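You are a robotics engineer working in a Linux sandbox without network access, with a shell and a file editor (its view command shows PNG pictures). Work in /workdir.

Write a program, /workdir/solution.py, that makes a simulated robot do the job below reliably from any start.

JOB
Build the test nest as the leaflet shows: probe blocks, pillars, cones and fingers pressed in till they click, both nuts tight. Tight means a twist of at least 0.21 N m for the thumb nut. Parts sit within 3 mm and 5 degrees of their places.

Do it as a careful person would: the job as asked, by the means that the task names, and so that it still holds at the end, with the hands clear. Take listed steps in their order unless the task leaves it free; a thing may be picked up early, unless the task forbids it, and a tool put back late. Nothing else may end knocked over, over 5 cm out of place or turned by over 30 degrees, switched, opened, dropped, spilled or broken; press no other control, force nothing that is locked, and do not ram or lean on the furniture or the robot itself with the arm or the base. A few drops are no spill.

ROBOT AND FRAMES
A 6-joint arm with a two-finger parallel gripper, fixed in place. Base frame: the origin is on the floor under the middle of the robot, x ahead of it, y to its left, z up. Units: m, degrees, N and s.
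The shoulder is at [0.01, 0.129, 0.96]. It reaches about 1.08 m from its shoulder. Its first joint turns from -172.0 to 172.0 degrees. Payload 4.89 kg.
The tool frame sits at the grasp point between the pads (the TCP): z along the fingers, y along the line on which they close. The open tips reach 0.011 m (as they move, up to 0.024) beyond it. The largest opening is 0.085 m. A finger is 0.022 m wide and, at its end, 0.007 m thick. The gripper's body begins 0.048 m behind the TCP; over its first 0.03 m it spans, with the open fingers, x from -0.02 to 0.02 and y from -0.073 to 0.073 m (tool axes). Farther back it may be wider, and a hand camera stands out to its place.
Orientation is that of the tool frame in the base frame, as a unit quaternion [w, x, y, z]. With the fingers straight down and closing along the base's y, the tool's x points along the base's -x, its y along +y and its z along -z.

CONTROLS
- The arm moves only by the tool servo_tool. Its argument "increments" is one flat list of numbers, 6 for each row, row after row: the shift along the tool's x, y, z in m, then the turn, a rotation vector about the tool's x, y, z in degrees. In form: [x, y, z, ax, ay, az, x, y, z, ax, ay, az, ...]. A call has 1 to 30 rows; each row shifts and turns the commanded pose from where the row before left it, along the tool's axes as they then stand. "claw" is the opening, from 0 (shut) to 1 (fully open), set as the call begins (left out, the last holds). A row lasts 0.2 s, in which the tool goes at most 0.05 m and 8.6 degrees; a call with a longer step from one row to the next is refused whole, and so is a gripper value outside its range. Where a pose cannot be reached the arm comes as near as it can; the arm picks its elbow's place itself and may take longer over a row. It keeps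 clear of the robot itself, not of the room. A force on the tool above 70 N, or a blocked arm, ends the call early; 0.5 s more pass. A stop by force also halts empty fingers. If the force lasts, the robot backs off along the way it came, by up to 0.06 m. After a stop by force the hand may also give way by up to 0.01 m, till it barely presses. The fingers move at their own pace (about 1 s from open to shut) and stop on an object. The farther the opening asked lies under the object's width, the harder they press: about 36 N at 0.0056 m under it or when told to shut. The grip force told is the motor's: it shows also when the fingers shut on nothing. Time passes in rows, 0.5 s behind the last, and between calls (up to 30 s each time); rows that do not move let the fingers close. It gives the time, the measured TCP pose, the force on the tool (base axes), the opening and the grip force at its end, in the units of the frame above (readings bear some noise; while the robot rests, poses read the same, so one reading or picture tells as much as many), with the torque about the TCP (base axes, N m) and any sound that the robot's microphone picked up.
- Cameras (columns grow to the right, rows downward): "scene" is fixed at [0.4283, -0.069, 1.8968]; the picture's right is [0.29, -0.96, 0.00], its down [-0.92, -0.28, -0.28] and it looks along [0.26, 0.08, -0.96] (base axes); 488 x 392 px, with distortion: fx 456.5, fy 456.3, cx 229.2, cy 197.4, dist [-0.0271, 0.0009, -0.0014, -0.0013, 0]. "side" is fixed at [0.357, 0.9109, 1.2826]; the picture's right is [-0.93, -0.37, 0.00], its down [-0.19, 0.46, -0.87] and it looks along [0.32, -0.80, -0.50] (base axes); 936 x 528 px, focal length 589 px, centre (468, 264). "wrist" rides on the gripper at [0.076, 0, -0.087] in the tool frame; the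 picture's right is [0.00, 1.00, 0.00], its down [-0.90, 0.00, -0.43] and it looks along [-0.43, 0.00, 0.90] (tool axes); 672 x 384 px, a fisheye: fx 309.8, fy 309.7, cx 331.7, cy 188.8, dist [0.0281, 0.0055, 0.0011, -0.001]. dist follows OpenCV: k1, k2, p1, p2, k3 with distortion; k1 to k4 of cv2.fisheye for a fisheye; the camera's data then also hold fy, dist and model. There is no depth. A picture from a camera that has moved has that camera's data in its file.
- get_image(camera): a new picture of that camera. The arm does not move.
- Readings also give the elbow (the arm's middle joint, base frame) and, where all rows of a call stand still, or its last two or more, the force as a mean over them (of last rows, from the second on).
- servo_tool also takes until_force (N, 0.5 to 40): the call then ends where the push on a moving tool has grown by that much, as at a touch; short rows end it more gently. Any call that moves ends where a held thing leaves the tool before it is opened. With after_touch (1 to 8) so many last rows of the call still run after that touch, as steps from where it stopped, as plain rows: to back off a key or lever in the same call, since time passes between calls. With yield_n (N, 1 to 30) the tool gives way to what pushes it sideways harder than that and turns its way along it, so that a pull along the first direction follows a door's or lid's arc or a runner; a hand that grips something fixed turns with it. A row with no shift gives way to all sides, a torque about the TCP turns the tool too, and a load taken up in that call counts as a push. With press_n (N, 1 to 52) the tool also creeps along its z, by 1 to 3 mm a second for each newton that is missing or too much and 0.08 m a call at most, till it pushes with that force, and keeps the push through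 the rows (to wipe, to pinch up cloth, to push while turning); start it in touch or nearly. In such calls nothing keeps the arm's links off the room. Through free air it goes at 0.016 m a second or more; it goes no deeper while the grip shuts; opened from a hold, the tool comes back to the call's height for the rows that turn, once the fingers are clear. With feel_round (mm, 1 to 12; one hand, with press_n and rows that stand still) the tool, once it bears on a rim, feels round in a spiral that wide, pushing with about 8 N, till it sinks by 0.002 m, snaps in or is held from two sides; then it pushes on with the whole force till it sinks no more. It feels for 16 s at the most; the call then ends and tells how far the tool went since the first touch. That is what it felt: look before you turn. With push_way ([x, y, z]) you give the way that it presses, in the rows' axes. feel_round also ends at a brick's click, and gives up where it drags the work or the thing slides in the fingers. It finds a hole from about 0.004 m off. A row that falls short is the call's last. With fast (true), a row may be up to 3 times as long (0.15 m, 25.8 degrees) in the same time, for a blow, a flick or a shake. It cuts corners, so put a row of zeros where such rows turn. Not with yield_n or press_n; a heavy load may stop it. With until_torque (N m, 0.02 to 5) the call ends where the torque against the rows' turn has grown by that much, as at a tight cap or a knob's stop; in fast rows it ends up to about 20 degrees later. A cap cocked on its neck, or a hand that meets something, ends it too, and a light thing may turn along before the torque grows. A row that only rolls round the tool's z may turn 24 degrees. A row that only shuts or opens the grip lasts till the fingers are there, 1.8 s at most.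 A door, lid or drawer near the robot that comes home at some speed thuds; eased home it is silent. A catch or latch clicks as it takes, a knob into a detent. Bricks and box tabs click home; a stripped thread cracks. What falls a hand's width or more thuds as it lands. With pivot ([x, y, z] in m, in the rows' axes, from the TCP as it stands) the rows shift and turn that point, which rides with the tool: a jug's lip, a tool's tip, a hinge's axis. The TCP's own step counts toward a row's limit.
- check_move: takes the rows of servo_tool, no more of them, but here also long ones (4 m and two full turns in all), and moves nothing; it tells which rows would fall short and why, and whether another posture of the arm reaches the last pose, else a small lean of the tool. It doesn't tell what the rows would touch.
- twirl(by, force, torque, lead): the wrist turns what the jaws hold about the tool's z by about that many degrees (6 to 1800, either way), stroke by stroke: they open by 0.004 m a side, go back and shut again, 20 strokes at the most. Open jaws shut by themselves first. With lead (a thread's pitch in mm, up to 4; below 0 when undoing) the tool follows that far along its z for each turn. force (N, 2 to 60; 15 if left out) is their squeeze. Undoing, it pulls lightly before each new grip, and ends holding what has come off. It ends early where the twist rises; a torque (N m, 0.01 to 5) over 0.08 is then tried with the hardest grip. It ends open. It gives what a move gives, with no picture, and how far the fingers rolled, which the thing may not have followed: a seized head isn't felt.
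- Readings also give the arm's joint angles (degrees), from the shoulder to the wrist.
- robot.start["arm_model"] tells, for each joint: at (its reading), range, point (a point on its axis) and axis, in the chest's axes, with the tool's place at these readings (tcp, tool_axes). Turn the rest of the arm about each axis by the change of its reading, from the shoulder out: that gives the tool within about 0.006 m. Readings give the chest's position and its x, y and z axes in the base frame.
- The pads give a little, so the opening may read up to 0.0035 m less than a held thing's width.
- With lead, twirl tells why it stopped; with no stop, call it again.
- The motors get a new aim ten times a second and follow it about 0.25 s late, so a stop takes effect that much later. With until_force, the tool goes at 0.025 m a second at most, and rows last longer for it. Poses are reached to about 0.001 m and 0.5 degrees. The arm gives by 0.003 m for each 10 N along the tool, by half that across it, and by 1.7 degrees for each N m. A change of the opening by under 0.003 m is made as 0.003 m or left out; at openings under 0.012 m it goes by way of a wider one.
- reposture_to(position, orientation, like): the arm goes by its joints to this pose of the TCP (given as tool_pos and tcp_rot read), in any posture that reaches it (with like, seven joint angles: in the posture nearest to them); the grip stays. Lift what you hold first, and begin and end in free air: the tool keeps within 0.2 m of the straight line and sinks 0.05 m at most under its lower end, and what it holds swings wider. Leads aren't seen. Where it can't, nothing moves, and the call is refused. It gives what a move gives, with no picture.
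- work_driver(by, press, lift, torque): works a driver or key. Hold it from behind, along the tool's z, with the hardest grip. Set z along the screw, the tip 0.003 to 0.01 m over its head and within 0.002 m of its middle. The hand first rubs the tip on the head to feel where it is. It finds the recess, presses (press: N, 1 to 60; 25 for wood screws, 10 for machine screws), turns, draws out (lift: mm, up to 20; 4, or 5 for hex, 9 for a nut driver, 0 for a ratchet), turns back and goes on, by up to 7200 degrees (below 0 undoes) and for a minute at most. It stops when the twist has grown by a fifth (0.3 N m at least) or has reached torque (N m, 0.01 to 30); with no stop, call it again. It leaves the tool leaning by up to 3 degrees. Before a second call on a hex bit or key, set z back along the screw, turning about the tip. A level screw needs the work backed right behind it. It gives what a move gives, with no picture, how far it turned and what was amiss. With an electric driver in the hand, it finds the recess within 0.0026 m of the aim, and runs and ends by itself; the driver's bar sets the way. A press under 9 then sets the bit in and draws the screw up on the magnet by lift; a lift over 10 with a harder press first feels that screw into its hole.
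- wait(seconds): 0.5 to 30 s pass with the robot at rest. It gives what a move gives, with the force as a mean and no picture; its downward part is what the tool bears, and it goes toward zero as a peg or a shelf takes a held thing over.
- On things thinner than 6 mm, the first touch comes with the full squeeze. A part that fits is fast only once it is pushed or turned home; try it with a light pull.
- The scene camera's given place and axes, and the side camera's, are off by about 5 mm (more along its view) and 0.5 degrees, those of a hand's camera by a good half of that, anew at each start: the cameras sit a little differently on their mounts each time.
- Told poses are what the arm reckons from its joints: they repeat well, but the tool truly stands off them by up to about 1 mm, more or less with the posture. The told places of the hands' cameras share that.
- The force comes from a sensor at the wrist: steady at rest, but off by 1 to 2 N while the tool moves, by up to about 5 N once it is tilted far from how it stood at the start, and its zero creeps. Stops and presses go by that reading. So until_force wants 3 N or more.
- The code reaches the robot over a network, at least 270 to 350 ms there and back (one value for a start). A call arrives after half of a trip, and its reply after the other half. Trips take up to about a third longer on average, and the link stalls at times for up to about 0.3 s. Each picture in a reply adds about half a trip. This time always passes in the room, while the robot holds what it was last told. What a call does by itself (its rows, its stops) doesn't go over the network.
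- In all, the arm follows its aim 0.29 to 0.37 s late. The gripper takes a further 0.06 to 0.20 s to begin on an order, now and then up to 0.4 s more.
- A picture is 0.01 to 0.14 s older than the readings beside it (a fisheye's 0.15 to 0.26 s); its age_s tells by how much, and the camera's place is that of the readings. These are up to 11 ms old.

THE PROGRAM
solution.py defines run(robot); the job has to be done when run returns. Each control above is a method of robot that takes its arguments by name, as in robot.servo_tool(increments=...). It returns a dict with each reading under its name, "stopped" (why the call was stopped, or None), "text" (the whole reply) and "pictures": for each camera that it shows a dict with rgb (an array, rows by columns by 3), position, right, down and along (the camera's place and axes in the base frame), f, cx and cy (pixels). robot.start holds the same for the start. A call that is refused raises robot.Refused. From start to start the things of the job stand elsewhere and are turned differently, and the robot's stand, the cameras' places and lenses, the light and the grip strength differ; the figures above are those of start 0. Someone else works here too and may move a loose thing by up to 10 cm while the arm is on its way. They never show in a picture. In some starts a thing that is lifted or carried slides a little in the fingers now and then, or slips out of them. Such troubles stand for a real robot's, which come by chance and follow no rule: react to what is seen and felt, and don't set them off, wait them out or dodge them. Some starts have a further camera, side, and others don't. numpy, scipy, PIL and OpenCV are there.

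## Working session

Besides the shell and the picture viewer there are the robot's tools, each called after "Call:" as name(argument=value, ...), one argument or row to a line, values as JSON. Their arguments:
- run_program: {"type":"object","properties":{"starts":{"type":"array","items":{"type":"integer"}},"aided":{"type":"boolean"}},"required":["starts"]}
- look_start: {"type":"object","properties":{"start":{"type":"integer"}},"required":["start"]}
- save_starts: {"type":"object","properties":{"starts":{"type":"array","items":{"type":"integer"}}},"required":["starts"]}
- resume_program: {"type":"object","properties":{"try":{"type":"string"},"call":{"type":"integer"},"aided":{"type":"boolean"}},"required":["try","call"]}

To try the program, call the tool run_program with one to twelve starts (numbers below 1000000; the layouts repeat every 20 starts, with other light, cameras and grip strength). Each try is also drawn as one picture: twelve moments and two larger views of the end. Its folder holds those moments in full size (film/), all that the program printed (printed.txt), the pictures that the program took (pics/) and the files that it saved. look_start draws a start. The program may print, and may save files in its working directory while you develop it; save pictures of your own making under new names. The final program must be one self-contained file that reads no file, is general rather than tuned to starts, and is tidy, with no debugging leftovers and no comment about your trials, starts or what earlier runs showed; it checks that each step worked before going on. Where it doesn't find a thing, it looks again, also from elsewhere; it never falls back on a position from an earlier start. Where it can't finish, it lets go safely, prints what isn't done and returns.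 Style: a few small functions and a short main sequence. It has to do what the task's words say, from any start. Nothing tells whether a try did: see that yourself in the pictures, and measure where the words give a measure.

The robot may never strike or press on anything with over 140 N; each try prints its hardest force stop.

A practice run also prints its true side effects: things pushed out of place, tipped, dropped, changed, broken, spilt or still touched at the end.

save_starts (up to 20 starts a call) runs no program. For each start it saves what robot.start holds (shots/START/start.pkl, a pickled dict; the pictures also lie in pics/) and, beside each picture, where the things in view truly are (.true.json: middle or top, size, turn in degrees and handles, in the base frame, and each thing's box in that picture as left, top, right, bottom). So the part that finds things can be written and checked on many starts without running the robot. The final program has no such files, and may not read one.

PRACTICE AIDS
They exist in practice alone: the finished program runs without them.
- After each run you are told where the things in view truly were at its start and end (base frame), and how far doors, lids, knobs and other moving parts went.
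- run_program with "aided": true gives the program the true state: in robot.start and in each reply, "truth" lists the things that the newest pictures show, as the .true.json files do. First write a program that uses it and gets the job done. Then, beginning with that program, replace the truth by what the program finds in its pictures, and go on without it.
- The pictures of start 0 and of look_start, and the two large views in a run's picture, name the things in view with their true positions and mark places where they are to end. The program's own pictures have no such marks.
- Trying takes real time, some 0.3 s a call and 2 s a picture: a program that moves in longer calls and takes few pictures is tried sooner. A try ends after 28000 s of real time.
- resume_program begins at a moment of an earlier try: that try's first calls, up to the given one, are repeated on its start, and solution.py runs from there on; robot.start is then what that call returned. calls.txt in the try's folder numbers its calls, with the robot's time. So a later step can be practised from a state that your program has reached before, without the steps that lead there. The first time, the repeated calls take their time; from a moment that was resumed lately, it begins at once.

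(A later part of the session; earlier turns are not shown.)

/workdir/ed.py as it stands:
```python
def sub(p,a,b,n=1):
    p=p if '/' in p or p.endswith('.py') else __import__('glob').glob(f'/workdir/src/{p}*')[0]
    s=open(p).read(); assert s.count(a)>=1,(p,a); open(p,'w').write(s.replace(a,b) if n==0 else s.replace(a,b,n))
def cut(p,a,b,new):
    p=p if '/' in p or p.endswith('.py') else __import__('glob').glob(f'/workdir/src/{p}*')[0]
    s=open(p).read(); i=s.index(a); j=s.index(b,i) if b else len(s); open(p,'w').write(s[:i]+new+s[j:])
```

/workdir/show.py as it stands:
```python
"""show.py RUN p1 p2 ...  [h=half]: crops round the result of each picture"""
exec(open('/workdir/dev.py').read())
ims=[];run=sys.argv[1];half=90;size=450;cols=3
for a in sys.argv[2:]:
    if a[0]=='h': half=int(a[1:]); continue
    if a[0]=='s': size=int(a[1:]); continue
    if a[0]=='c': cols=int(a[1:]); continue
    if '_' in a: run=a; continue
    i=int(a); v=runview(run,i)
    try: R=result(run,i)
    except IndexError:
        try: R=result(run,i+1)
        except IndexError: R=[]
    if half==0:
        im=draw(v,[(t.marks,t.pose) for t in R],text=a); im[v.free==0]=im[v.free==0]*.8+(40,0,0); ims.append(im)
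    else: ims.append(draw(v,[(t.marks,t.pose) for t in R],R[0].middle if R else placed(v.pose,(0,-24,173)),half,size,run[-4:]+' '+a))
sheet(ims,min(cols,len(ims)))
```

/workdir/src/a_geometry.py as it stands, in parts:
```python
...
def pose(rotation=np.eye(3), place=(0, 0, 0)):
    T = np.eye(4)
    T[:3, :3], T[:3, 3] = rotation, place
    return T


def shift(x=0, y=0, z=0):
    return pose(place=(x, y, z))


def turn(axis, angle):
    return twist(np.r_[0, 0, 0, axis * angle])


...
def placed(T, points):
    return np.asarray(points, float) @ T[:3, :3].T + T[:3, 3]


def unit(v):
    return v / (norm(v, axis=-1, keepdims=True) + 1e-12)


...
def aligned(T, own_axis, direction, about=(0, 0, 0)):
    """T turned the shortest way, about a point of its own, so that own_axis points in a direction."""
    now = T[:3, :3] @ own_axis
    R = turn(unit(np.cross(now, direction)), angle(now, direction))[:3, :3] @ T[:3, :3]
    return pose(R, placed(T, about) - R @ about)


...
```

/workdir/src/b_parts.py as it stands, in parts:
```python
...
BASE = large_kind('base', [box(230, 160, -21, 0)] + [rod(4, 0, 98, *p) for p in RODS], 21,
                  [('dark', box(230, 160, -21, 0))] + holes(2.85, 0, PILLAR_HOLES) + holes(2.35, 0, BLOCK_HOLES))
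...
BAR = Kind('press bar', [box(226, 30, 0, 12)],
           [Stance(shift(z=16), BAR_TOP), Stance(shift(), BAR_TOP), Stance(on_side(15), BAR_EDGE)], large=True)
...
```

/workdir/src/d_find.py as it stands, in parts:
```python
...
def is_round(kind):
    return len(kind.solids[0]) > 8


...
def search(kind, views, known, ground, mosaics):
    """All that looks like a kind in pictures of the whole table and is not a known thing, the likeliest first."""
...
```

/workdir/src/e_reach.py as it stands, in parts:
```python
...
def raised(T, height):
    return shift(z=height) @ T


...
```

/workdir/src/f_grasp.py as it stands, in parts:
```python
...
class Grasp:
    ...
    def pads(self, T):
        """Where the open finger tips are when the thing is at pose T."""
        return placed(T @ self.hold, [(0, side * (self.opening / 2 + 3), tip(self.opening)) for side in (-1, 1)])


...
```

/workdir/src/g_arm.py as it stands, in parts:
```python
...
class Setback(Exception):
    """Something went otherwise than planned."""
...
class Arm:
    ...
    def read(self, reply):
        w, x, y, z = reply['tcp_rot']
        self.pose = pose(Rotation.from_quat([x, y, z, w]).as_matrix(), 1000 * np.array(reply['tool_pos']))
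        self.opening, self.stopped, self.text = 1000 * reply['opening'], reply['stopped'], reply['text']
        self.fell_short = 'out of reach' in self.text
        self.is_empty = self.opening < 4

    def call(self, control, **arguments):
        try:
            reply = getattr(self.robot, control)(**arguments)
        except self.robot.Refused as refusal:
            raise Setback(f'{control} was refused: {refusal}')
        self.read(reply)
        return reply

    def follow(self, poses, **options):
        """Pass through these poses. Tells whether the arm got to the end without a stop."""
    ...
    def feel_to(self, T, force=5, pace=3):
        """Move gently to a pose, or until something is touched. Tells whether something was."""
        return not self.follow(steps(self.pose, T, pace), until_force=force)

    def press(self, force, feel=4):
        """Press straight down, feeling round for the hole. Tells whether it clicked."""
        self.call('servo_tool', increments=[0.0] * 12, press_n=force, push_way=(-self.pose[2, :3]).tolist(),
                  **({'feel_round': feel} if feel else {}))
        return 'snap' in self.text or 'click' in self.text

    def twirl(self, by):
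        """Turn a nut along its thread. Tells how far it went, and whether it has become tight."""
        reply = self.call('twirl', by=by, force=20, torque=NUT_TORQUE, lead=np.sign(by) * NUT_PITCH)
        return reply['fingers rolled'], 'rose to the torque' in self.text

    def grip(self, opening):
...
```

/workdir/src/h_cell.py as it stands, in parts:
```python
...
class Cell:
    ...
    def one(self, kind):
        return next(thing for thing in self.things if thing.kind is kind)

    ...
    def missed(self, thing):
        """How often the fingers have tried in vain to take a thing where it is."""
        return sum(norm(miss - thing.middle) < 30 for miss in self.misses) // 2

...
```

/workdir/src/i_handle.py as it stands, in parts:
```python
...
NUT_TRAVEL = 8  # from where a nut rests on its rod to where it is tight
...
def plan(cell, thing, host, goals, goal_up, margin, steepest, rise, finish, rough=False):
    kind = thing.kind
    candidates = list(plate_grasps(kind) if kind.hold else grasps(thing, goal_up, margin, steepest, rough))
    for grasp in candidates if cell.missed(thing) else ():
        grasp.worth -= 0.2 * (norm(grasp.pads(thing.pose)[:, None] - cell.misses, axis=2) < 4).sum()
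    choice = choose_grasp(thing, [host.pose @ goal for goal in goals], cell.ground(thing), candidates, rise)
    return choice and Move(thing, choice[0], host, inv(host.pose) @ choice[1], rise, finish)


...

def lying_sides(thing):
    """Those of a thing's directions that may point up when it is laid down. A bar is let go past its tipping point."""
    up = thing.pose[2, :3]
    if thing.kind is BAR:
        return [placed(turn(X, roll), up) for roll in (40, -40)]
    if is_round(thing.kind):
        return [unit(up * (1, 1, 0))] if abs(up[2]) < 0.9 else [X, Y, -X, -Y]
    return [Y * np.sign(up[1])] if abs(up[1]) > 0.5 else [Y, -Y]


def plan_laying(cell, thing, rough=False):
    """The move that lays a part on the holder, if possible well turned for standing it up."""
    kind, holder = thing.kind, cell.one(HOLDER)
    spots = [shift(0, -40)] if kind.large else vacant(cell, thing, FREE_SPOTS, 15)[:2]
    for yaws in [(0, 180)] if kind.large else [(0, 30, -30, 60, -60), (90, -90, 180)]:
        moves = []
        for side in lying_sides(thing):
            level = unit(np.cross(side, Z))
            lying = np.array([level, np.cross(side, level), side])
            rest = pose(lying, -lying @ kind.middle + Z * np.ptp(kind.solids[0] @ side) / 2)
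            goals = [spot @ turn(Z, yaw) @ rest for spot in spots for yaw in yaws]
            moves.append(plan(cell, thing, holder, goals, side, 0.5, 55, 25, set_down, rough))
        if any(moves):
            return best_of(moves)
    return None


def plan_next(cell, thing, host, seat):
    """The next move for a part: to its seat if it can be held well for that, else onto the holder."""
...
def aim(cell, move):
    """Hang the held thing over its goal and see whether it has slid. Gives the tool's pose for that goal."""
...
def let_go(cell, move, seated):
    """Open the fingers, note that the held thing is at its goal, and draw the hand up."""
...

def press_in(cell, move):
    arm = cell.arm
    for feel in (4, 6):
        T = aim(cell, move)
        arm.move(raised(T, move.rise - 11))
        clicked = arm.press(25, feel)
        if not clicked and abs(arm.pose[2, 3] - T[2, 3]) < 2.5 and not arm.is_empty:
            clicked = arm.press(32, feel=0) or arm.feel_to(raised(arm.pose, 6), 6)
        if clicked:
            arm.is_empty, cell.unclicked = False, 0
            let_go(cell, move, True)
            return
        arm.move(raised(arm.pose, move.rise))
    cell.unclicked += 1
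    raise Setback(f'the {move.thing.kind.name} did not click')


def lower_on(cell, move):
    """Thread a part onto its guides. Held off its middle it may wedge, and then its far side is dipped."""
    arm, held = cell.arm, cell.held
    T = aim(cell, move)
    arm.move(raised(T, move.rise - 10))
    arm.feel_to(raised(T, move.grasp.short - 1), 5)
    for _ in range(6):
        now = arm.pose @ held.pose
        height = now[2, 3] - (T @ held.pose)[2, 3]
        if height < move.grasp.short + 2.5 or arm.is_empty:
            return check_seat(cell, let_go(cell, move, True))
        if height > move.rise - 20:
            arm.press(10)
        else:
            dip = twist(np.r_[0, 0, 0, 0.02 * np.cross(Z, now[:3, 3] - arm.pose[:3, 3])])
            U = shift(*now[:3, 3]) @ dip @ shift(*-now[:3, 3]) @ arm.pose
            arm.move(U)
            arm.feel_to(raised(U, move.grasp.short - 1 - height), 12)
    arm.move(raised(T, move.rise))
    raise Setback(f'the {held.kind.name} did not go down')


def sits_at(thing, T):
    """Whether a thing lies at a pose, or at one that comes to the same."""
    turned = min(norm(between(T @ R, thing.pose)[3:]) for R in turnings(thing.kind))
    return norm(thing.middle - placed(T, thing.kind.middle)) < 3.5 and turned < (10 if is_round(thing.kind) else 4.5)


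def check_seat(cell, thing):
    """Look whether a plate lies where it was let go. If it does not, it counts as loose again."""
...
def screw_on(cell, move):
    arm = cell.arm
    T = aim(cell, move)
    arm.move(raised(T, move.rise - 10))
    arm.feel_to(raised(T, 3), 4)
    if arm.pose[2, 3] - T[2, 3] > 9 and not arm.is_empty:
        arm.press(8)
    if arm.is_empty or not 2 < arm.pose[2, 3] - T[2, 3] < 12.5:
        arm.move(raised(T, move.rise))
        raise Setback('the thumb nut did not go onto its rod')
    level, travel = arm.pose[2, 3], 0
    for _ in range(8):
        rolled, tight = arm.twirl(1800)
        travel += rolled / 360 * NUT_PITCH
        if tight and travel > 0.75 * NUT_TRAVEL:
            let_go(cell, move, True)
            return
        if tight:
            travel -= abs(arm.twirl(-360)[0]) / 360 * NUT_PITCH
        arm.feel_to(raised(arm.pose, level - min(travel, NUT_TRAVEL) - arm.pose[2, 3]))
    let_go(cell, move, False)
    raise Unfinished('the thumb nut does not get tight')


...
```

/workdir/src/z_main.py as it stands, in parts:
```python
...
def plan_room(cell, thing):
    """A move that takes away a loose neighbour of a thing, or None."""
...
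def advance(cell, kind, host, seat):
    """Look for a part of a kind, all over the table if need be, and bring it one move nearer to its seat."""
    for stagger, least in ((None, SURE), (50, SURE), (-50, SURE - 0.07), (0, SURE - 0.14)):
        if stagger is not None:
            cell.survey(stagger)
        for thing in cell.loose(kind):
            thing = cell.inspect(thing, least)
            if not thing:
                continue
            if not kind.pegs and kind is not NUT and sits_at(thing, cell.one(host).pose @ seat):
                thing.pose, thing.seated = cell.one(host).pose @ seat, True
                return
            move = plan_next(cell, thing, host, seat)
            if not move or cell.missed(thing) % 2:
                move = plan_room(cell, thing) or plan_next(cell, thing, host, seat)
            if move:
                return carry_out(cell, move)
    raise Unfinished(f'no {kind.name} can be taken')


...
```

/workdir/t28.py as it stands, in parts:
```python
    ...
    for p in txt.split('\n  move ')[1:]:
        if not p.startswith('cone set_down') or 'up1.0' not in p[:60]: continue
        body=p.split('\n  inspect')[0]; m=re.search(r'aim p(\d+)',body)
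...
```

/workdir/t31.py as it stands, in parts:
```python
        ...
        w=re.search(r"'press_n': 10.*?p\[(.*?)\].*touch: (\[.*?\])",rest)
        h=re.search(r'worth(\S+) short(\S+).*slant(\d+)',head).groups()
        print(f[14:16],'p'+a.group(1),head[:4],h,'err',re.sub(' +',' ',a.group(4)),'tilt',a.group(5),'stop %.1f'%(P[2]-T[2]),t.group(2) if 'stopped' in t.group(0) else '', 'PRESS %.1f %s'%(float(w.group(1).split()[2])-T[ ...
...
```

```bash
cd /workdir; python - <<'EOF'
from ed import *
cut('g_','    def press(self','    def twirl','''    def press(self, force, feel=4):
        """Press straight down, feeling round for the hole. Tells whether it clicked."""
        self.call('servo_tool', increments=[0.0] * 12, press_n=force, push_way=self.down, feel_round=feel)
        return 'snap' in self.text or 'click' in self.text

    def wiggle(self, radius):
        """Circle while pressing down lightly. Unlike feeling round, this keeps the hand from tipping."""
        circle = [placed(turn(Z, 60 * i), X * radius * min(i / 8, 1, (18 - i) / 3)) for i in range(1, 19)]
        self.follow([shift(*place) @ self.pose for place in circle], press_n=4, push_way=self.down)

''')
sub('g_',"""        self.is_empty = self.opening < 4
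""","""        self.is_empty, self.down = self.opening < 4, (-self.pose[2, :3]).tolist()
""")
cut('i_','def press_in','def sits_at','''def press_in(cell, move):
    arm = cell.arm
    for feel in (4, 6):
        T = aim(cell, move)
        arm.move(raised(T, move.rise - 11))
        if arm.press(25, feel) or abs(arm.pose[2, 3] - T[2, 3]) < 2.5 and not arm.is_empty and arm.press(34, 1):
            arm.is_empty, cell.unclicked = False, 0
            let_go(cell, move, True)
            return
        arm.move(raised(arm.pose, move.rise))
    cell.unclicked += 1
    raise Setback(f'the {move.thing.kind.name} did not click')


def levelled(cell, height):
    """The tool's pose at a height that holds the held thing upright, over where it now is."""
    T = aligned(cell.arm.pose @ cell.held.pose, Z, Z) @ inv(cell.held.pose)
    return raised(T, height - T[2, 3])


def lower_on(cell, move):
    """Thread a part onto its guides, feeling for the way wherever it catches."""
    arm, kind = cell.arm, cell.held.kind
    T = aim(cell, move)
    arm.move(raised(T, move.rise - 10))
    floor, stalls = T[2, 3] + move.grasp.short, 0
    for _ in range(14):
        before = arm.pose[2, 3]
        arm.feel_to(levelled(cell, floor - 1), 4)
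        if arm.pose[2, 3] < floor + 2.5 or arm.is_empty:
            return check_seat(cell, let_go(cell, move, True))
        if kind.large:
            arm.wiggle(1.8 + 0.8 * (stalls % 4))
        else:
            arm.press(10)
        stalls = stalls + 1 if before - arm.pose[2, 3] < 2 or arm.pose[2, 3] > T[2, 3] + move.rise - 19 else 0
    arm.move(levelled(cell, T[2, 3] + move.rise))
    raise Setback(f'the {kind.name} did not go down')


''')
sub('i_',"""        arm.press(8)
    if arm.is_empty""","""        arm.press(8)
        arm.move(levelled(cell, arm.pose[2, 3]))
    if arm.is_empty""")
sub('i_',"arm.feel_to(raised(arm.pose, level - min(travel, NUT_TRAVEL) - arm.pose[2, 3]))","arm.feel_to(levelled(cell, start - min(travel, NUT_TRAVEL)))")
sub('i_',"level, travel = arm.pose[2, 3], 0","start, travel = arm.pose[2, 3], 0")
cut('i_','def lying_sides','    if is_round(thing.kind):\n        return [unit(up','''def toppled_top(cell, bar):
    """The top of a bar that stands on its edge: the face turned away from the rest that it has toppled off."""
    base = cell.one(BASE).middle
    rest = min((p for p in cell.clutter if norm(p - bar.middle) < 70), key=lambda p: norm(p - base), default=base)
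    return Z * np.sign(bar.pose[:3, 2] @ (bar.middle - rest))


def lying_sides(cell, thing):
    """Those of a thing's directions that may point up when it is laid down. A bar is let go past its tipping point."""
    up = thing.pose[2, :3]
    if thing.kind is BAR:
        return [unit(Y * np.sign(up[1]) + 0.84 * toppled_top(cell, thing))]
''')
sub('i_','for side in lying_sides(thing):','for side in lying_sides(cell, thing):')
sub('i_',"""            if not move or cell.missed(thing) % 2:
                move = plan_room(cell, thing) or plan_next(cell, thing, host, seat)
""","""            if not move or move.grasp.worth < 0 or cell.missed(thing) % 2:
                move = plan_room(cell, thing) or plan_next(cell, thing, host, seat)
""") if 0 else None
EOF
python lo.py 017 thumb | cut -c1-300 | head -30; for s in 52 55 58; do python lg.py 017_start$s 16 17 -q | cut -c1-200; done
```

```text
46 g[ 0.4 0.8 -0.2] [ 0.8 0.3 0.5 -0.1 0.2 -0. ] sc0.30>0.53 : f(0,0,14) P(-2,2,8) f(-4,1,5) f(-4,1,4) f(-4,-0,1) f(-4,-0,1) f(-3,1,-0) OPEN
46 g[ 0.6 -0.1 0.2] [ 0.4 0.7 1.7 -0.1 0.1 0. ] sc0.12>0.42 : f(-0,0,13) P(-0,0,7) f(-1,0,3) f(-1,0,3) f(-0,0,0) f(-0,0,0) f(-1,0,-1) OPEN
47 g[-0.8 -0.3 0.6] [ 0.9 0.9 1.4 -0.2 0.2 -0. ] sc0.23>0.72 : f(-1,-0,13) P(-1,1,8) f(1,2,4) f(1,2,4) f(1,2,2) f(1,2,0) f(1,2,-0) OPEN
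47 g[-0.1 -0.6 -0.6] [ 0.2 1.5 0.2 -0.5 0.1 0. ] sc0.30>0.75 : f(0,-1,7) f(0,1,4) f(1,0,3) f(1,1,1) f(1,1,1) f(1,1,-1) OPEN
49 g[-0.1 -0.9 1.4] [-0.2 -0.1 -1.2 -0.1 0.1 0. ] sc0.49>0.63 : f(-0,-0,14) P(1,-1,9) f(-0,-0,5) f(-0,-0,5) f(-0,-1,3) f(-0,-1,2) f(-0,0,1) OPEN
49 g[-0.1 0.5 -0.4] [ 1. -0.4 -0.2 0.2 0.4 0. ] sc0.44>0.74 : f(0,-0,13) P(0,-1,7) f(-1,-2,4) f(-1,-2,4) f(-0,-1,1) f(0,-1,0) f(0,-2,-1) OPEN
52 g[ 0.4 -0.4 0.3] [ 0.5 -0.4 -0. 0.1 0.2 -0. ] sc0.47>0.62 : f(0,1,13) P(-0,1,7) f(-2,1,3) f(-2,1,4) f(-2,1,2) f(-2,1,0) f(-2,2,-1) OPEN
52 g[ 0.6 -0.5 6.8] [ 1.6 -0.1 -0.4 0. 0.3 -0. ] sc0.38>0.73 : f(-0,0,9) f(-1,1,5) f(-1,1,6) f(-2,1,4) f(-1,1,2) f(-2,1,2) OPEN
53 g[ 0.3 -0.4 -0.8] [ 0.7 0.6 1.2 -0.2 0.2 -0. ] sc0.15>0.54 : f(0,0,13) P(-3,1,8) f(-5,1,5) f(-5,2,4) f(-4,2,2) f(-4,2,0) f(-4,1,0) OPEN
53 g[ 0.2 -0.8 1.3] [ 1. 0.4 0.9 -0.1 0.2 0. ] sc0.22>0.67 : f(-0,-0,14) P(-2,1,8) f(-1,1,5) f(-1,1,4) f(-0,1,1) f(-0,1,0) f(-1,0,-0) OPEN
54 g[ 0.3 0.1 -0.1] [ 0.4 1.9 0.4 -0.7 0.2 -0. ] sc0.10>0.71 : f(1,-0,14) P(-1,-1,7) f(-1,-1,4) f(-1,-1,4) f(-2,-1,1) f(-2,-1,1) f(-2,-1,0) f(-2,-1,0) f(-2,-1,-1) OPEN
54 g[ 0.8 -0.4 -0.4] [ 1.4 1.5 -0.3 -0.4 0.4 -0. ] sc0.19>0.76 : f(0,1,8) f(-1,0,5) f(-2,0,4) f(-2,0,-0) f(-2,0,1) f(-2,0,-0) OPEN
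55 g[-0.2 -0.3 0.8] [ 0.4 -1. -0.8 0.4 0.2 -0. ] sc0.57>0.75 : f(-0,1,8) f(-1,1,6) f(-1,1,5) f(-1,1,3) f(-1,1,1) f(-1,1,0) OPEN
55 g[ 0.1 -0.2 0. ] [ 0.5 0.1 0.8 -0.1 0.2 -0. ] sc0.34>0.60 : f(-1,0,7) f(-0,1,5) f(-0,1,4) f(-0,0,1) f(-0,0,1) f(-0,1,-1) OPEN
58 g[-0.1 0. 0.2] [ 0.7 -0.3 -0.3 0.2 0.3 0. ] sc0.53>0.69 : f(-0,-0,9) P(-1,-0,9) f(1,0,7) f(1,0,5) f(0,0,3) f(0,0,2) f(1,1,2) OPEN
58 g[ 0. -0.4 0.4] [ 1.5 0.1 -0. 0. 0.5 -0. ] sc0.32>0.72 : f(0,-1,7) f(1,-0,4) f(1,-0,3) f(1,-1,-0) f(1,-1,-0) f(1,-0,-2) OPEN
== 017_start52
STEP 16 thumb nut c570 t1288 real2008 cpu110
 inspect p130 thumb nut [ 850.4 -315.9 755.3] tilt1 yaw-2 sc0.94 -> thumb nut [ 850.6 -315.9 754.7] tilt0 yaw-4 sc0.95
 move thumb nut screw_on goal [-97.6 0. 85. ] up1.0 w30 worth0.71 short0.0 spread5 pick tilt0 cam0.0 slant0 at [ 850.6 -315.9 774.3]
Trying again: the fingers stopped 8 mm short of the thumb nut.
 inspect p132 thumb nut [ 710.8 -287.3 747.1] tilt7 yaw0 sc0.90 -> thumb nut [ 710.8 -288. 746.4] tilt0 yaw-0 sc0.92
 move thumb nut screw_on goal [-97.6 0. 85. ] up1.0 w30 worth0.71 short0.0 spread5 pick tilt0 cam-0.0 slant0 at [ 710.8 -288. 766. ]
 aim p133 held [ 0.5 -0.4 -0. 0.1 0.2 -0. ] sc0.47>0.62 T [709.9 153.6 871.9]
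STEP 17 thumb nut c603 t1523 real2594 cpu114
 inspect p135 thumb nut [ 850.6 -315.9 754.7] tilt0 yaw-4 sc0.95 -> thumb nut [ 850.7 -316.2 755.4] tilt0 yaw-3 sc0.95
 move thumb nut screw_on goal [97.6 0. 85. ] up1.0 w30 worth0.71 short0.0 spread5 pick tilt0 cam0.0 slant0 at [ 850.7 -316.2 775. ]
 aim p136 held [ 1.6 -0.1 -0.4 0. 0.3 -0. ] sc0.38>0.73 T [762. -34.7 878.4]
END step 19 t1819 real3432 cpu119 end
== 017_start55
STEP 16 thumb nut c672 t1454 real2430 cpu108
 inspect p136 thumb nut [ 748.3 -315.5 756.4] tilt8 yaw-1 sc0.93 -> thumb nut [ 748.5 -315.7 755.4] tilt0 yaw-1 sc0.93
 move thumb nut screw_on goal [-97.6 0. 85. ] up1.0 w30 worth0.71 short0.0 spread5 pick tilt0 cam0.0 slant0 at [ 748.5 -315.7 775. ]
Trying again: the fingers stopped 6 mm short of the thumb nut.
 inspect p138 thumb nut [ 809.9 -135.6 746. ] tilt0 yaw1 sc0.86 -> thumb nut [ 809.8 -136.5 746.3] tilt0 yaw0 sc0.92
 move thumb nut screw_on goal [-97.6 0. 85. ] up1.0 w30 worth0.71 short0.0 spread5 pick tilt0 cam-0.0 slant0 at [ 809.8 -136.5 765.9]
Trying again: the fingers shut to 0.0 mm on the thumb nut.
 inspect p142 thumb nut [ 748.5 -315.7 755.4] tilt0 yaw-1 sc0.93 -> thumb nut [ 748.8 -315.6 754.8] tilt0 yaw-3 sc0.94
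 move thumb nut screw_on goal [-97.6 0. 85. ] up1.0 w30 worth0.71 short0.0 spread5 pick tilt0 cam0.0 slant0 at [ 748.8 -315.6 774.4]
 aim p143 held [ 0.4 -1. -0.8 0.4 0.2 -0. ] sc0.57>0.75 T [655.6 176.9 872.4]
STEP 17 thumb nut c721 t1719 real2975 cpu113
 inspect p147 thumb nut [788.8 -87.7 746.1] tilt0 yaw-2 sc0.90 -> thumb nut [788.8 -87.9 746.3] tilt0 yaw-2 sc0.92
 inspect p147 thumb nut [ 809.8 -136.5 746.3] tilt0 yaw0 sc0.92 -> thumb nut [788.8 -87.9 746.3] tilt0 yaw-2 sc0.92
 move thumb nut screw_on goal [97.6 0. 85. ] up1.0 w30 worth0.71 short0.0 spread5 pick tilt0 cam-0.0 slant0 at [788.8 -87.9 765.9]
 aim p148 held [ 0.5 0.1 0.8 -0.1 0.2 -0. ] sc0.34>0.60 T [655.5 -18.3 871.6]
END step 19 t2029 real3816 cpu119 end
== 017_start58
STEP 16 thumb nut c581 t1385 real2189 cpu114
 inspect p124 thumb nut [ 681.7 -253.8 755.9] tilt5 yaw1 sc0.92 -> thumb nut [ 681.3 -253.9 755.4] tilt0 yaw-0 sc0.94
 move thumb nut screw_on goal [-97.6 -0. 85. ] up1.0 w30 worth0.71 short0.0 spread5 pick tilt0 cam0.0 slant0 at [ 681.3 -253.9 775. ]
Trying again: the fingers stopped 7 mm short of the thumb nut.
 inspect p126 thumb nut [ 728.7 -410.3 747.7] tilt10 yaw-1 sc0.85 -> thumb nut [ 729. -410.2 746.3] tilt0 yaw-2 sc0.89
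 move thumb nut screw_on goal [-97.6 -0. 85. ] up1.0 w30 worth0.71 short0.0 spread5 pick tilt0 cam-0.0 slant0 at [ 729. -410.2 765.9]
Trying again: the fingers shut to 0.0 mm on the thumb nut.
 inspect p130 thumb nut [ 681.3 -253.9 755.4] tilt0 yaw-0 sc0.94 -> thumb nut [ 681. -253.8 755.6] tilt0 yaw1 sc0.94
 move thumb nut screw_on goal [-97.6 -0. 85. ] up1.0 w30 worth0.71 short0.0 spread5 pick tilt0 cam0.0 slant0 at [ 681. -253.8 775.2]
 aim p131 held [ 0.7 -0.3 -0.3 0.2 0.3 0. ] sc0.53>0.69 T [607. 175.6 871.8]
STEP 17 thumb nut c631 t1663 real2778 cpu119
 inspect p135 thumb nut [ 716.8 -482.7 746.3] tilt0 yaw2 sc0.84 -> thumb nut [ 717.2 -482.3 746.1] tilt0 yaw8 sc0.92
 inspect p135 thumb nut [ 729. -410.2 746.3] tilt0 yaw-2 sc0.89 -> thumb nut [ 717.2 -482.3 746.1] tilt0 yaw8 sc0.92
 move thumb nut screw_on goal [97.6 -0. 85. ] up1.0 w30 worth0.71 short0.0 spread5 pick tilt0 cam-0.0 slant0 at [ 717.2 -482.3 765.7]
 aim p136 held [ 1.5 0.1 -0. 0. 0.5 -0. ] sc0.32>0.72 T [623.3 -18.8 872. ]
END step 19 t1978 real3672 cpu126 end
```

```bash
cd /workdir; timeout 300 python show.py 017_start52 130 135 017_start55 136 142 017_start58 124 130 h110 c3; python lg.py 017_start52 16 17 -v | grep -A4 'move thumb' | cut -c1-220;  python lg.py 017_start58 16 16 -v | grep -A4 'move thumb' | cut -c1-220
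```

```text
 move thumb nut screw_on goal [-97.6 0. 85. ] up1.0 w30 worth0.71 short0.0 spread5 pick tilt0 cam0.0 slant0 at [ 850.6 -315.9 774.3]
 - c576 t1299 n3 {claw: (37.0)} p[ 808.2 -275.5 824. ] F[0.4, 0.4, 0.4] M[-0.01, 0.06, -0.04] o36.6 
 . c577 t1304 n19 p[ 850.1 -315.8 806.6] F[-1.1, 0.3, 0.6] M[-0.04, -0.16, -0.01] o36.6
 - c578 t1308 n11 {until_force: 5} p[ 850.8 -316. 780.8] F[-0.6, 0.5, 1.5] M[-0.09, -0.1, -0.01] o36.6 r 11: TOUCH 
 . c579 t1309 n1 p[ 850.6 -316. 781.9] F[-0.6, 0.8, 0.6] M[-0.1, -0.08, -0.02] o36.6
--
 move thumb nut screw_on goal [-97.6 0. 85. ] up1.0 w30 worth0.71 short0.0 spread5 pick tilt0 cam-0.0 slant0 at [ 710.8 -288. 766. ]
 - c587 t1322 n3 {claw: (37.0)} p[ 767.2 -302.7 815.9] F[-0.7, 1.0, 0.3] M[-0.14, -0.09, -0.03] o36.6 
 . c588 t1324 n5 p[ 710.3 -287.7 798. ] F[-0.6, 0.5, 0.8] M[-0.04, -0.08, -0.01] o36.6
 - c589 t1328 n11 {until_force: 5} p[ 711.3 -288.3 766. ] F[-0.1, 0.6, 0.5] M[-0.07, -0.01, -0.01] o36.6
 - c590 t1330 n3 {claw: 0.0} p[ 711.2 -288.4 766.3] F[-0.5, 0.7, 1.0] M[-0.12, -0.05, -0.01] o30.0 
--
 move thumb nut screw_on goal [97.6 0. 85. ] up1.0 w30 worth0.71 short0.0 spread5 pick tilt0 cam0.0 slant0 at [ 850.7 -316.2 775. ]
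 - c609 t1535 n3 {claw: (37.0)} p[ 810.7 -357.5 823.7] F[-0.4, 0.7, 1.1] M[-0.1, 0.01, -0.06] o36.6 
 . c610 t1541 n23 p[ 850.7 -315.8 807. ] F[0.0, 0.2, 0.2] M[-0.02, 0.02, -0.01] o36.6
 - c611 t1544 n11 {until_force: 5} p[ 851.2 -316.2 780.8] F[0.0, 0.9, 1.6] M[-0.04, 0.01, -0.02] o36.6 r 11: TOUCH 
 . c612 t1546 n1 p[ 851.2 -316.8 781.5] F[-0.3, 0.5, 0.2] M[-0.06, -0.02, -0.02] o36.6
 move thumb nut screw_on goal [-97.6 -0. 85. ] up1.0 w30 worth0.71 short0.0 spread5 pick tilt0 cam0.0 slant0 at [ 681.3 -253.9 775. ]
 - c587 t1399 n3 {claw: (37.0)} p[ 698.4 -309.1 825.1] F[-0.6, -0.3, -1.1] M[0.01, -0.1, 0.01] o36.7 
 . c588 t1404 n19 p[ 681.4 -254.1 807. ] F[-0.2, -0.5, -0.4] M[0.06, -0.05, 0.0] o36.7
 - c589 t1407 n11 {until_force: 5} p[ 681.5 -254.7 781. ] F[-0.2, -0.2, -0.3] M[0.02, -0.04, 0.01] o36.7 r 11: TOUCH 
 . c590 t1408 n1 p[ 681.5 -254.5 781.9] F[-0.5, -0.4, -0.7] M[0.04, -0.09, 0.01] o36.7
--
 move thumb nut screw_on goal [-97.6 -0. 85. ] up1.0 w30 worth0.71 short0.0 spread5 pick tilt0 cam-0.0 slant0 at [ 729. -410.2 765.9]
 - c598 t1422 n3 {claw: (37.0)} p[ 720.9 -352.5 818.1] F[0.2, -0.6, -0.7] M[0.09, 0.02, -0.02] o36.7 
 . c599 t1425 n5 p[ 729.3 -410.3 797.8] F[0.0, -0.5, -0.6] M[0.06, 0.0, 0.0] o36.7
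 - c600 t1428 n11 {until_force: 5} p[ 729.8 -410.3 765.6] F[-0.2, -0.3, -0.4] M[0.03, -0.06, 0.01] o36.7
 - c601 t1430 n3 {claw: 0.0} p[ 729.7 -410.2 765.6] F[-0.3, -0.2, -0.4] M[0.01, -0.06, 0.02] o0.0 
--
 move thumb nut screw_on goal [-97.6 -0. 85. ] up1.0 w30 worth0.71 short0.0 spread5 pick tilt0 cam0.0 slant0 at [ 681. -253.8 775.2]
 - c614 t1455 n3 {claw: (37.0)} p[ 737.6 -237.4 824.8] F[0.1, 0.0, -1.1] M[0.01, 0.04, -0.02] o36.7 
 . c615 t1457 n4 p[ 680.3 -254. 807.1] F[0.0, -0.5, -0.5] M[0.07, -0.02, 0.01] o36.7
 - c616 t1461 n11 {until_force: 5} p[ 680.9 -253.9 775.5] F[0.0, 0.0, -1.0] M[-0.01, -0.02, 0.01] o36.7
 - c617 t1463 n3 {claw: 0.0} p[ 680.9 -253.8 775.4] F[-0.2, 0.0, -0.9] M[-0.01, -0.04, 0.01] o27.5 
```

View /workdir/v/a.jpg

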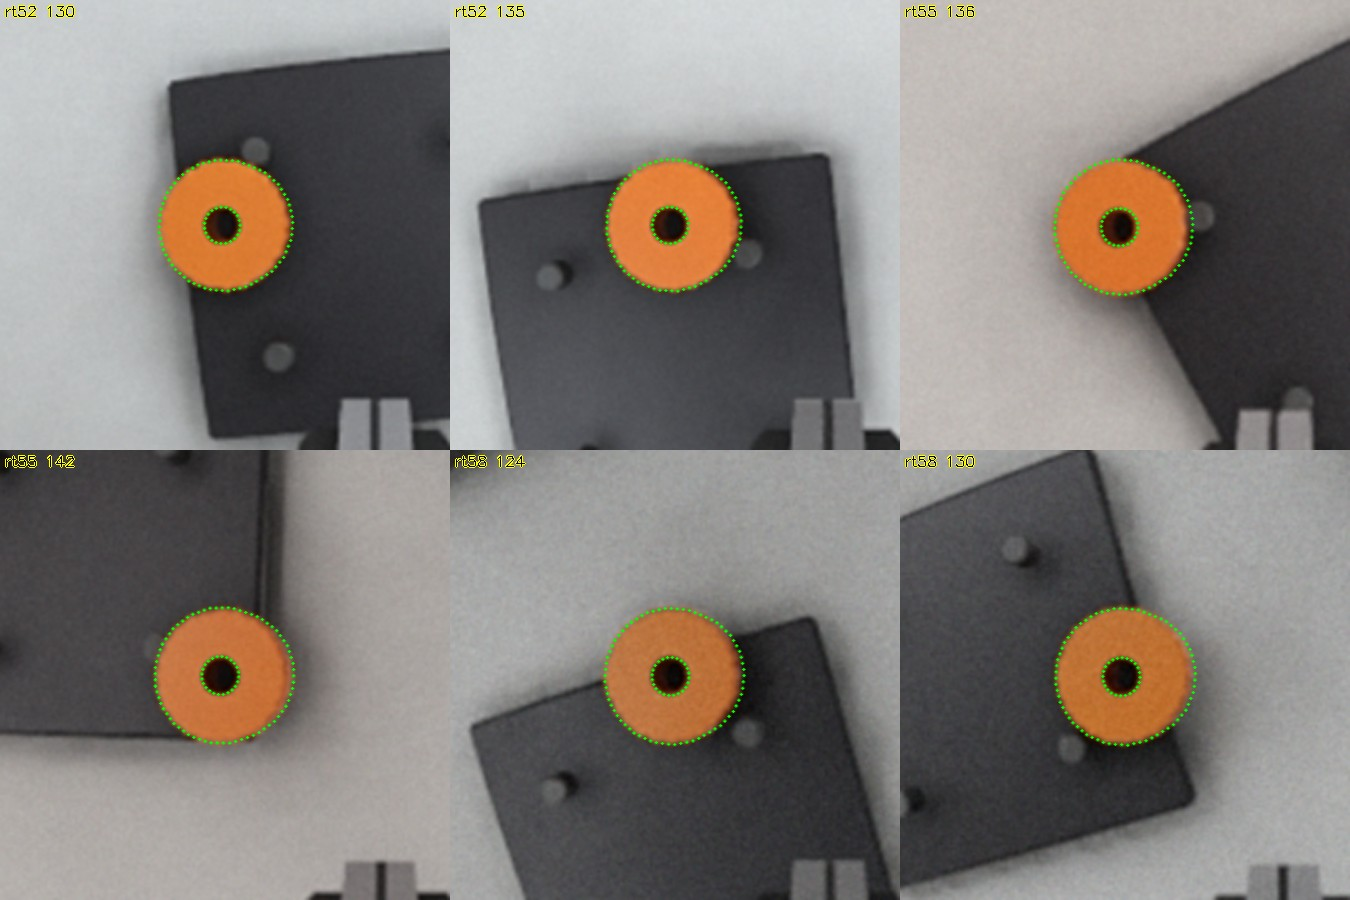

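```bash
cd /workdir; python - <<'EOF'
from ed import *
sub('i_','''        grasp.worth -= 0.2 * (norm(grasp.pads(thing.pose)[:, None] - cell.misses, axis=2) < 4).sum()
''','''        gaps = norm(grasp.pads(thing.pose)[:, None] - cell.misses, axis=2)
        grasp.worth -= np.interp(gaps, (3, 5, 28), (0.2, 0.08, 0)).sum()
''')
import re,glob
for f in sorted(glob.glob('/workdir/runs/01[57]*/out.txt')):
    for p in open(f).read().split('\n  move ')[1:]:
        head=p.split('\n')[0]; w=float(re.search(r'worth(\S+)',head).group(1))
        body=p.split('\nSTEP')[0]
        tr=re.findall(r'Trying again: (.{40})',body)
        if (w<0.45 and not (head.startswith('cone set_down') and 'up1.0' in head)) or 'rough' in head:
            print(f.split('/')[-2][-2:],re.sub(' +',' ',re.sub(r'goal \[.*?\]','',head.split(' at ')[0])),tr)
EOF
```

```text
20 pillar set_down up-0.0 w34 worth0.20 short0.0 spread5 pick tilt6 cam0.0 slant0 ['the arm was stopped on its way: stopped ']
20 pillar set_down up0.0 rough w25 worth0.16 short0.0 spread1 pick tilt0 cam-0.0 slant0 []
20 cone press_in up1.0 w12 worth0.31 short0.0 spread5 pick tilt0 cam0.0 slant0 []
20 cone set_down up-0.0 rough w27 worth0.41 short0.0 spread5 pick tilt30 cam0.5 slant30 []
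20 board lower_on up1.0 w26 worth0.20 short0.0 spread5 pick tilt2 cam0.0 slant0 ['the fingers stopped 5 mm short of the bo']
20 board lower_on up1.0 w26 worth-0.20 short0.0 spread5 pick tilt0 cam-0.0 slant0 ['the fingers stopped 4 mm short of the bo']
20 board lower_on up1.0 w26 worth-0.60 short0.0 spread5 pick tilt0 cam-0.0 slant0 ['the fingers stopped 4 mm short of the bo']
20 board lower_on up1.0 w26 worth-1.00 short0.0 spread5 pick tilt0 cam-0.0 slant0 ['the fingers stopped 4 mm short of the bo']
20 board lower_on up1.0 w26 worth-1.40 short0.0 spread5 pick tilt2 cam0.0 slant0 ['the fingers stopped 5 mm short of the bo']
20 board lower_on up1.0 w26 worth-1.80 short0.0 spread5 pick tilt3 cam0.0 slant0 ['the fingers stopped 5 mm short of the bo']
20 board lower_on up1.0 w26 worth-2.20 short0.0 spread5 pick tilt0 cam-0.0 slant0 ['the fingers stopped 4 mm short of the bo']
20 board lower_on up1.0 w26 worth-2.60 short0.0 spread5 pick tilt2 cam0.0 slant0 ['the fingers stopped 5 mm short of the bo']
20 board lower_on up1.0 w26 worth-3.00 short0.0 spread5 pick tilt3 cam0.0 slant0 ['the fingers stopped 5 mm short of the bo']
20 board lower_on up1.0 w26 worth-3.40 short0.0 spread5 pick tilt0 cam-0.0 slant0 ['the fingers stopped 4 mm short of the bo']
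20 board lower_on up1.0 w26 worth-3.80 short0.0 spread5 pick tilt2 cam0.0 slant0 ['the fingers stopped 4 mm short of the bo']
20 board lower_on up1.0 w26 worth-4.20 short0.0 spread5 pick tilt0 cam-0.0 slant0 ['the fingers stopped 4 mm short of the bo']
23 pillar set_down up0.0 w34 worth0.29 short0.0 spread1 pick tilt15 cam-0.3 slant15 []
27 cone set_down up0.0 rough w27 worth-0.07 short0.0 spread1 pick tilt15 cam0.3 slant15 []
27 cone set_down up0.0 w12 worth0.30 short0.0 spread1 pick tilt10 cam0.2 slant8 []
27 cone set_down up0.0 rough w17 worth0.31 short0.0 spread5 pick tilt40 cam-0.6 slant40 ['the fingers stopped 7 mm short of the co']
27 cone set_down up0.0 rough w17 worth0.23 short0.0 spread3 pick tilt10 cam-0.2 slant10 []
27 cone set_down up0.0 rough w17 worth0.31 short0.0 spread5 pick tilt40 cam-0.6 slant40 ['the fingers stopped 11 mm short of the c']
30 red block set_down up1.0 w32 worth0.37 short4.2 spread1 pick tilt40 cam0.6 slant50 []
30 blue block set_down up-0.0 w46 worth0.33 short0.0 spread3 pick tilt50 cam0.8 slant40 ['the fingers shut to 9.9 mm on the blue b']
30 blue block set_down up0.0 w41 worth0.14 short0.0 spread5 pick tilt15 cam0.3 slant28 ['the fingers shut to 0.0 mm on the blue b']
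30 blue block set_down up0.0 w41 worth0.32 short0.0 spread5 pick tilt30 cam-0.5 slant42 ['the fingers shut to 0.0 mm on the blue b']
31 pillar set_down up0.0 w14 worth0.14 short0.0 spread1 pick tilt50 cam0.8 slant50 ['the fingers stopped 5 mm short of the pi']
31 cone set_down up0.0 w12 worth-0.20 short0.0 spread1 pick tilt50 cam0.8 slant50 ['the fingers stopped 8 mm short of the co']
31 pillar set_down up0.0 w14 worth-0.22 short0.0 spread1 pick tilt50 cam0.8 slant50 ['the fingers stopped 6 mm short of the pi']
33 pillar set_down up0.0 rough w35 worth0.37 short0.0 spread3 pick tilt10 cam-0.2 slant10 []
33 pillar set_down up0.0 rough w35 worth0.27 short0.0 spread3 pick tilt3 cam-0.0 slant1 []
33 cone set_down up0.0 rough w17 worth0.31 short0.0 spread5 pick tilt40 cam-0.6 slant40 ['the fingers stopped 10 mm short of the c']
33 cone set_down up0.0 rough w26 worth0.49 short0.0 spread5 pick tilt10 cam0.2 slant10 []
38 cone set_down up-0.0 w27 worth-0.09 short0.0 spread1 pick tilt20 cam0.3 slant20 []
39 cone set_down up0.0 rough w27 worth0.37 short0.0 spread3 pick tilt0 cam0.0 slant0 ['the fingers stopped 17 mm short of the c']
42 pillar set_down up1.0 w14 worth0.40 short3.6 spread1 pick tilt20 cam-0.3 slant70 []
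42 cone set_down up0.0 w27 worth0.36 short0.0 spread3 pick tilt20 cam-0.3 slant20 ['the fingers stopped 17 mm short of the c']
42 cone set_down up-0.0 w27 worth0.32 short0.0 spread1 pick tilt10 cam-0.2 slant10 []
42 cone set_down up0.0 rough w14 worth0.05 short0.0 spread1 pick tilt0 cam0.0 slant0 []
42 cone set_down up0.0 w12 worth0.14 short0.0 spread5 pick tilt50 cam0.8 slant50 ['the fingers stopped 7 mm short of the co']
42 cone set_down up0.0 w27 worth0.13 short0.0 spread1 pick tilt2 cam-0.0 slant0 ['the fingers stopped 6 mm short of the co']
57 red block set_down up1.0 w32 worth0.40 short0.0 spread1 pick tilt50 cam0.8 slant40 []
57 pillar set_down up1.0 w14 worth0.36 short4.7 spread1 pick tilt20 cam-0.3 slant70 []
57 pillar set_down up-0.0 w34 worth0.33 short0.0 spread1 pick tilt0 cam-0.0 slant0 []
57 pillar set_down up-0.0 rough w25 worth0.25 short0.0 spread5 pick tilt0 cam0.0 slant0 []
41 pillar set_down up0.0 w34 worth0.31 short0.0 spread1 pick tilt5 cam-0.1 slant5 []
47 cone set_down up0.0 w27 worth0.29 short0.0 spread1 pick tilt20 cam0.3 slant20 []
49 cone set_down up-0.0 w12 worth0.18 short0.0 spread3 pick tilt30 cam0.5 slant30 []
51 pillar set_down up-0.0 w14 worth-0.17 short0.0 spread1 pick tilt40 cam0.6 slant40 ['the arm was stopped on its way: stopped ']
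53 pillar set_down up0.0 rough w35 worth0.30 short0.0 spread3 pick tilt10 cam-0.2 slant10 []
53 pillar set_down up0.0 w34 worth0.32 short0.0 spread1 pick tilt5 cam-0.1 slant5 ['the arm was stopped on its way: stopped ']
55 pillar set_down up0.0 w34 worth0.33 short0.0 spread1 pick tilt0 cam-0.0 slant0 []
56 pillar set_down up0.0 w34 worth0.26 short0.0 spread5 pick tilt5 cam-0.0 slant0 []
```

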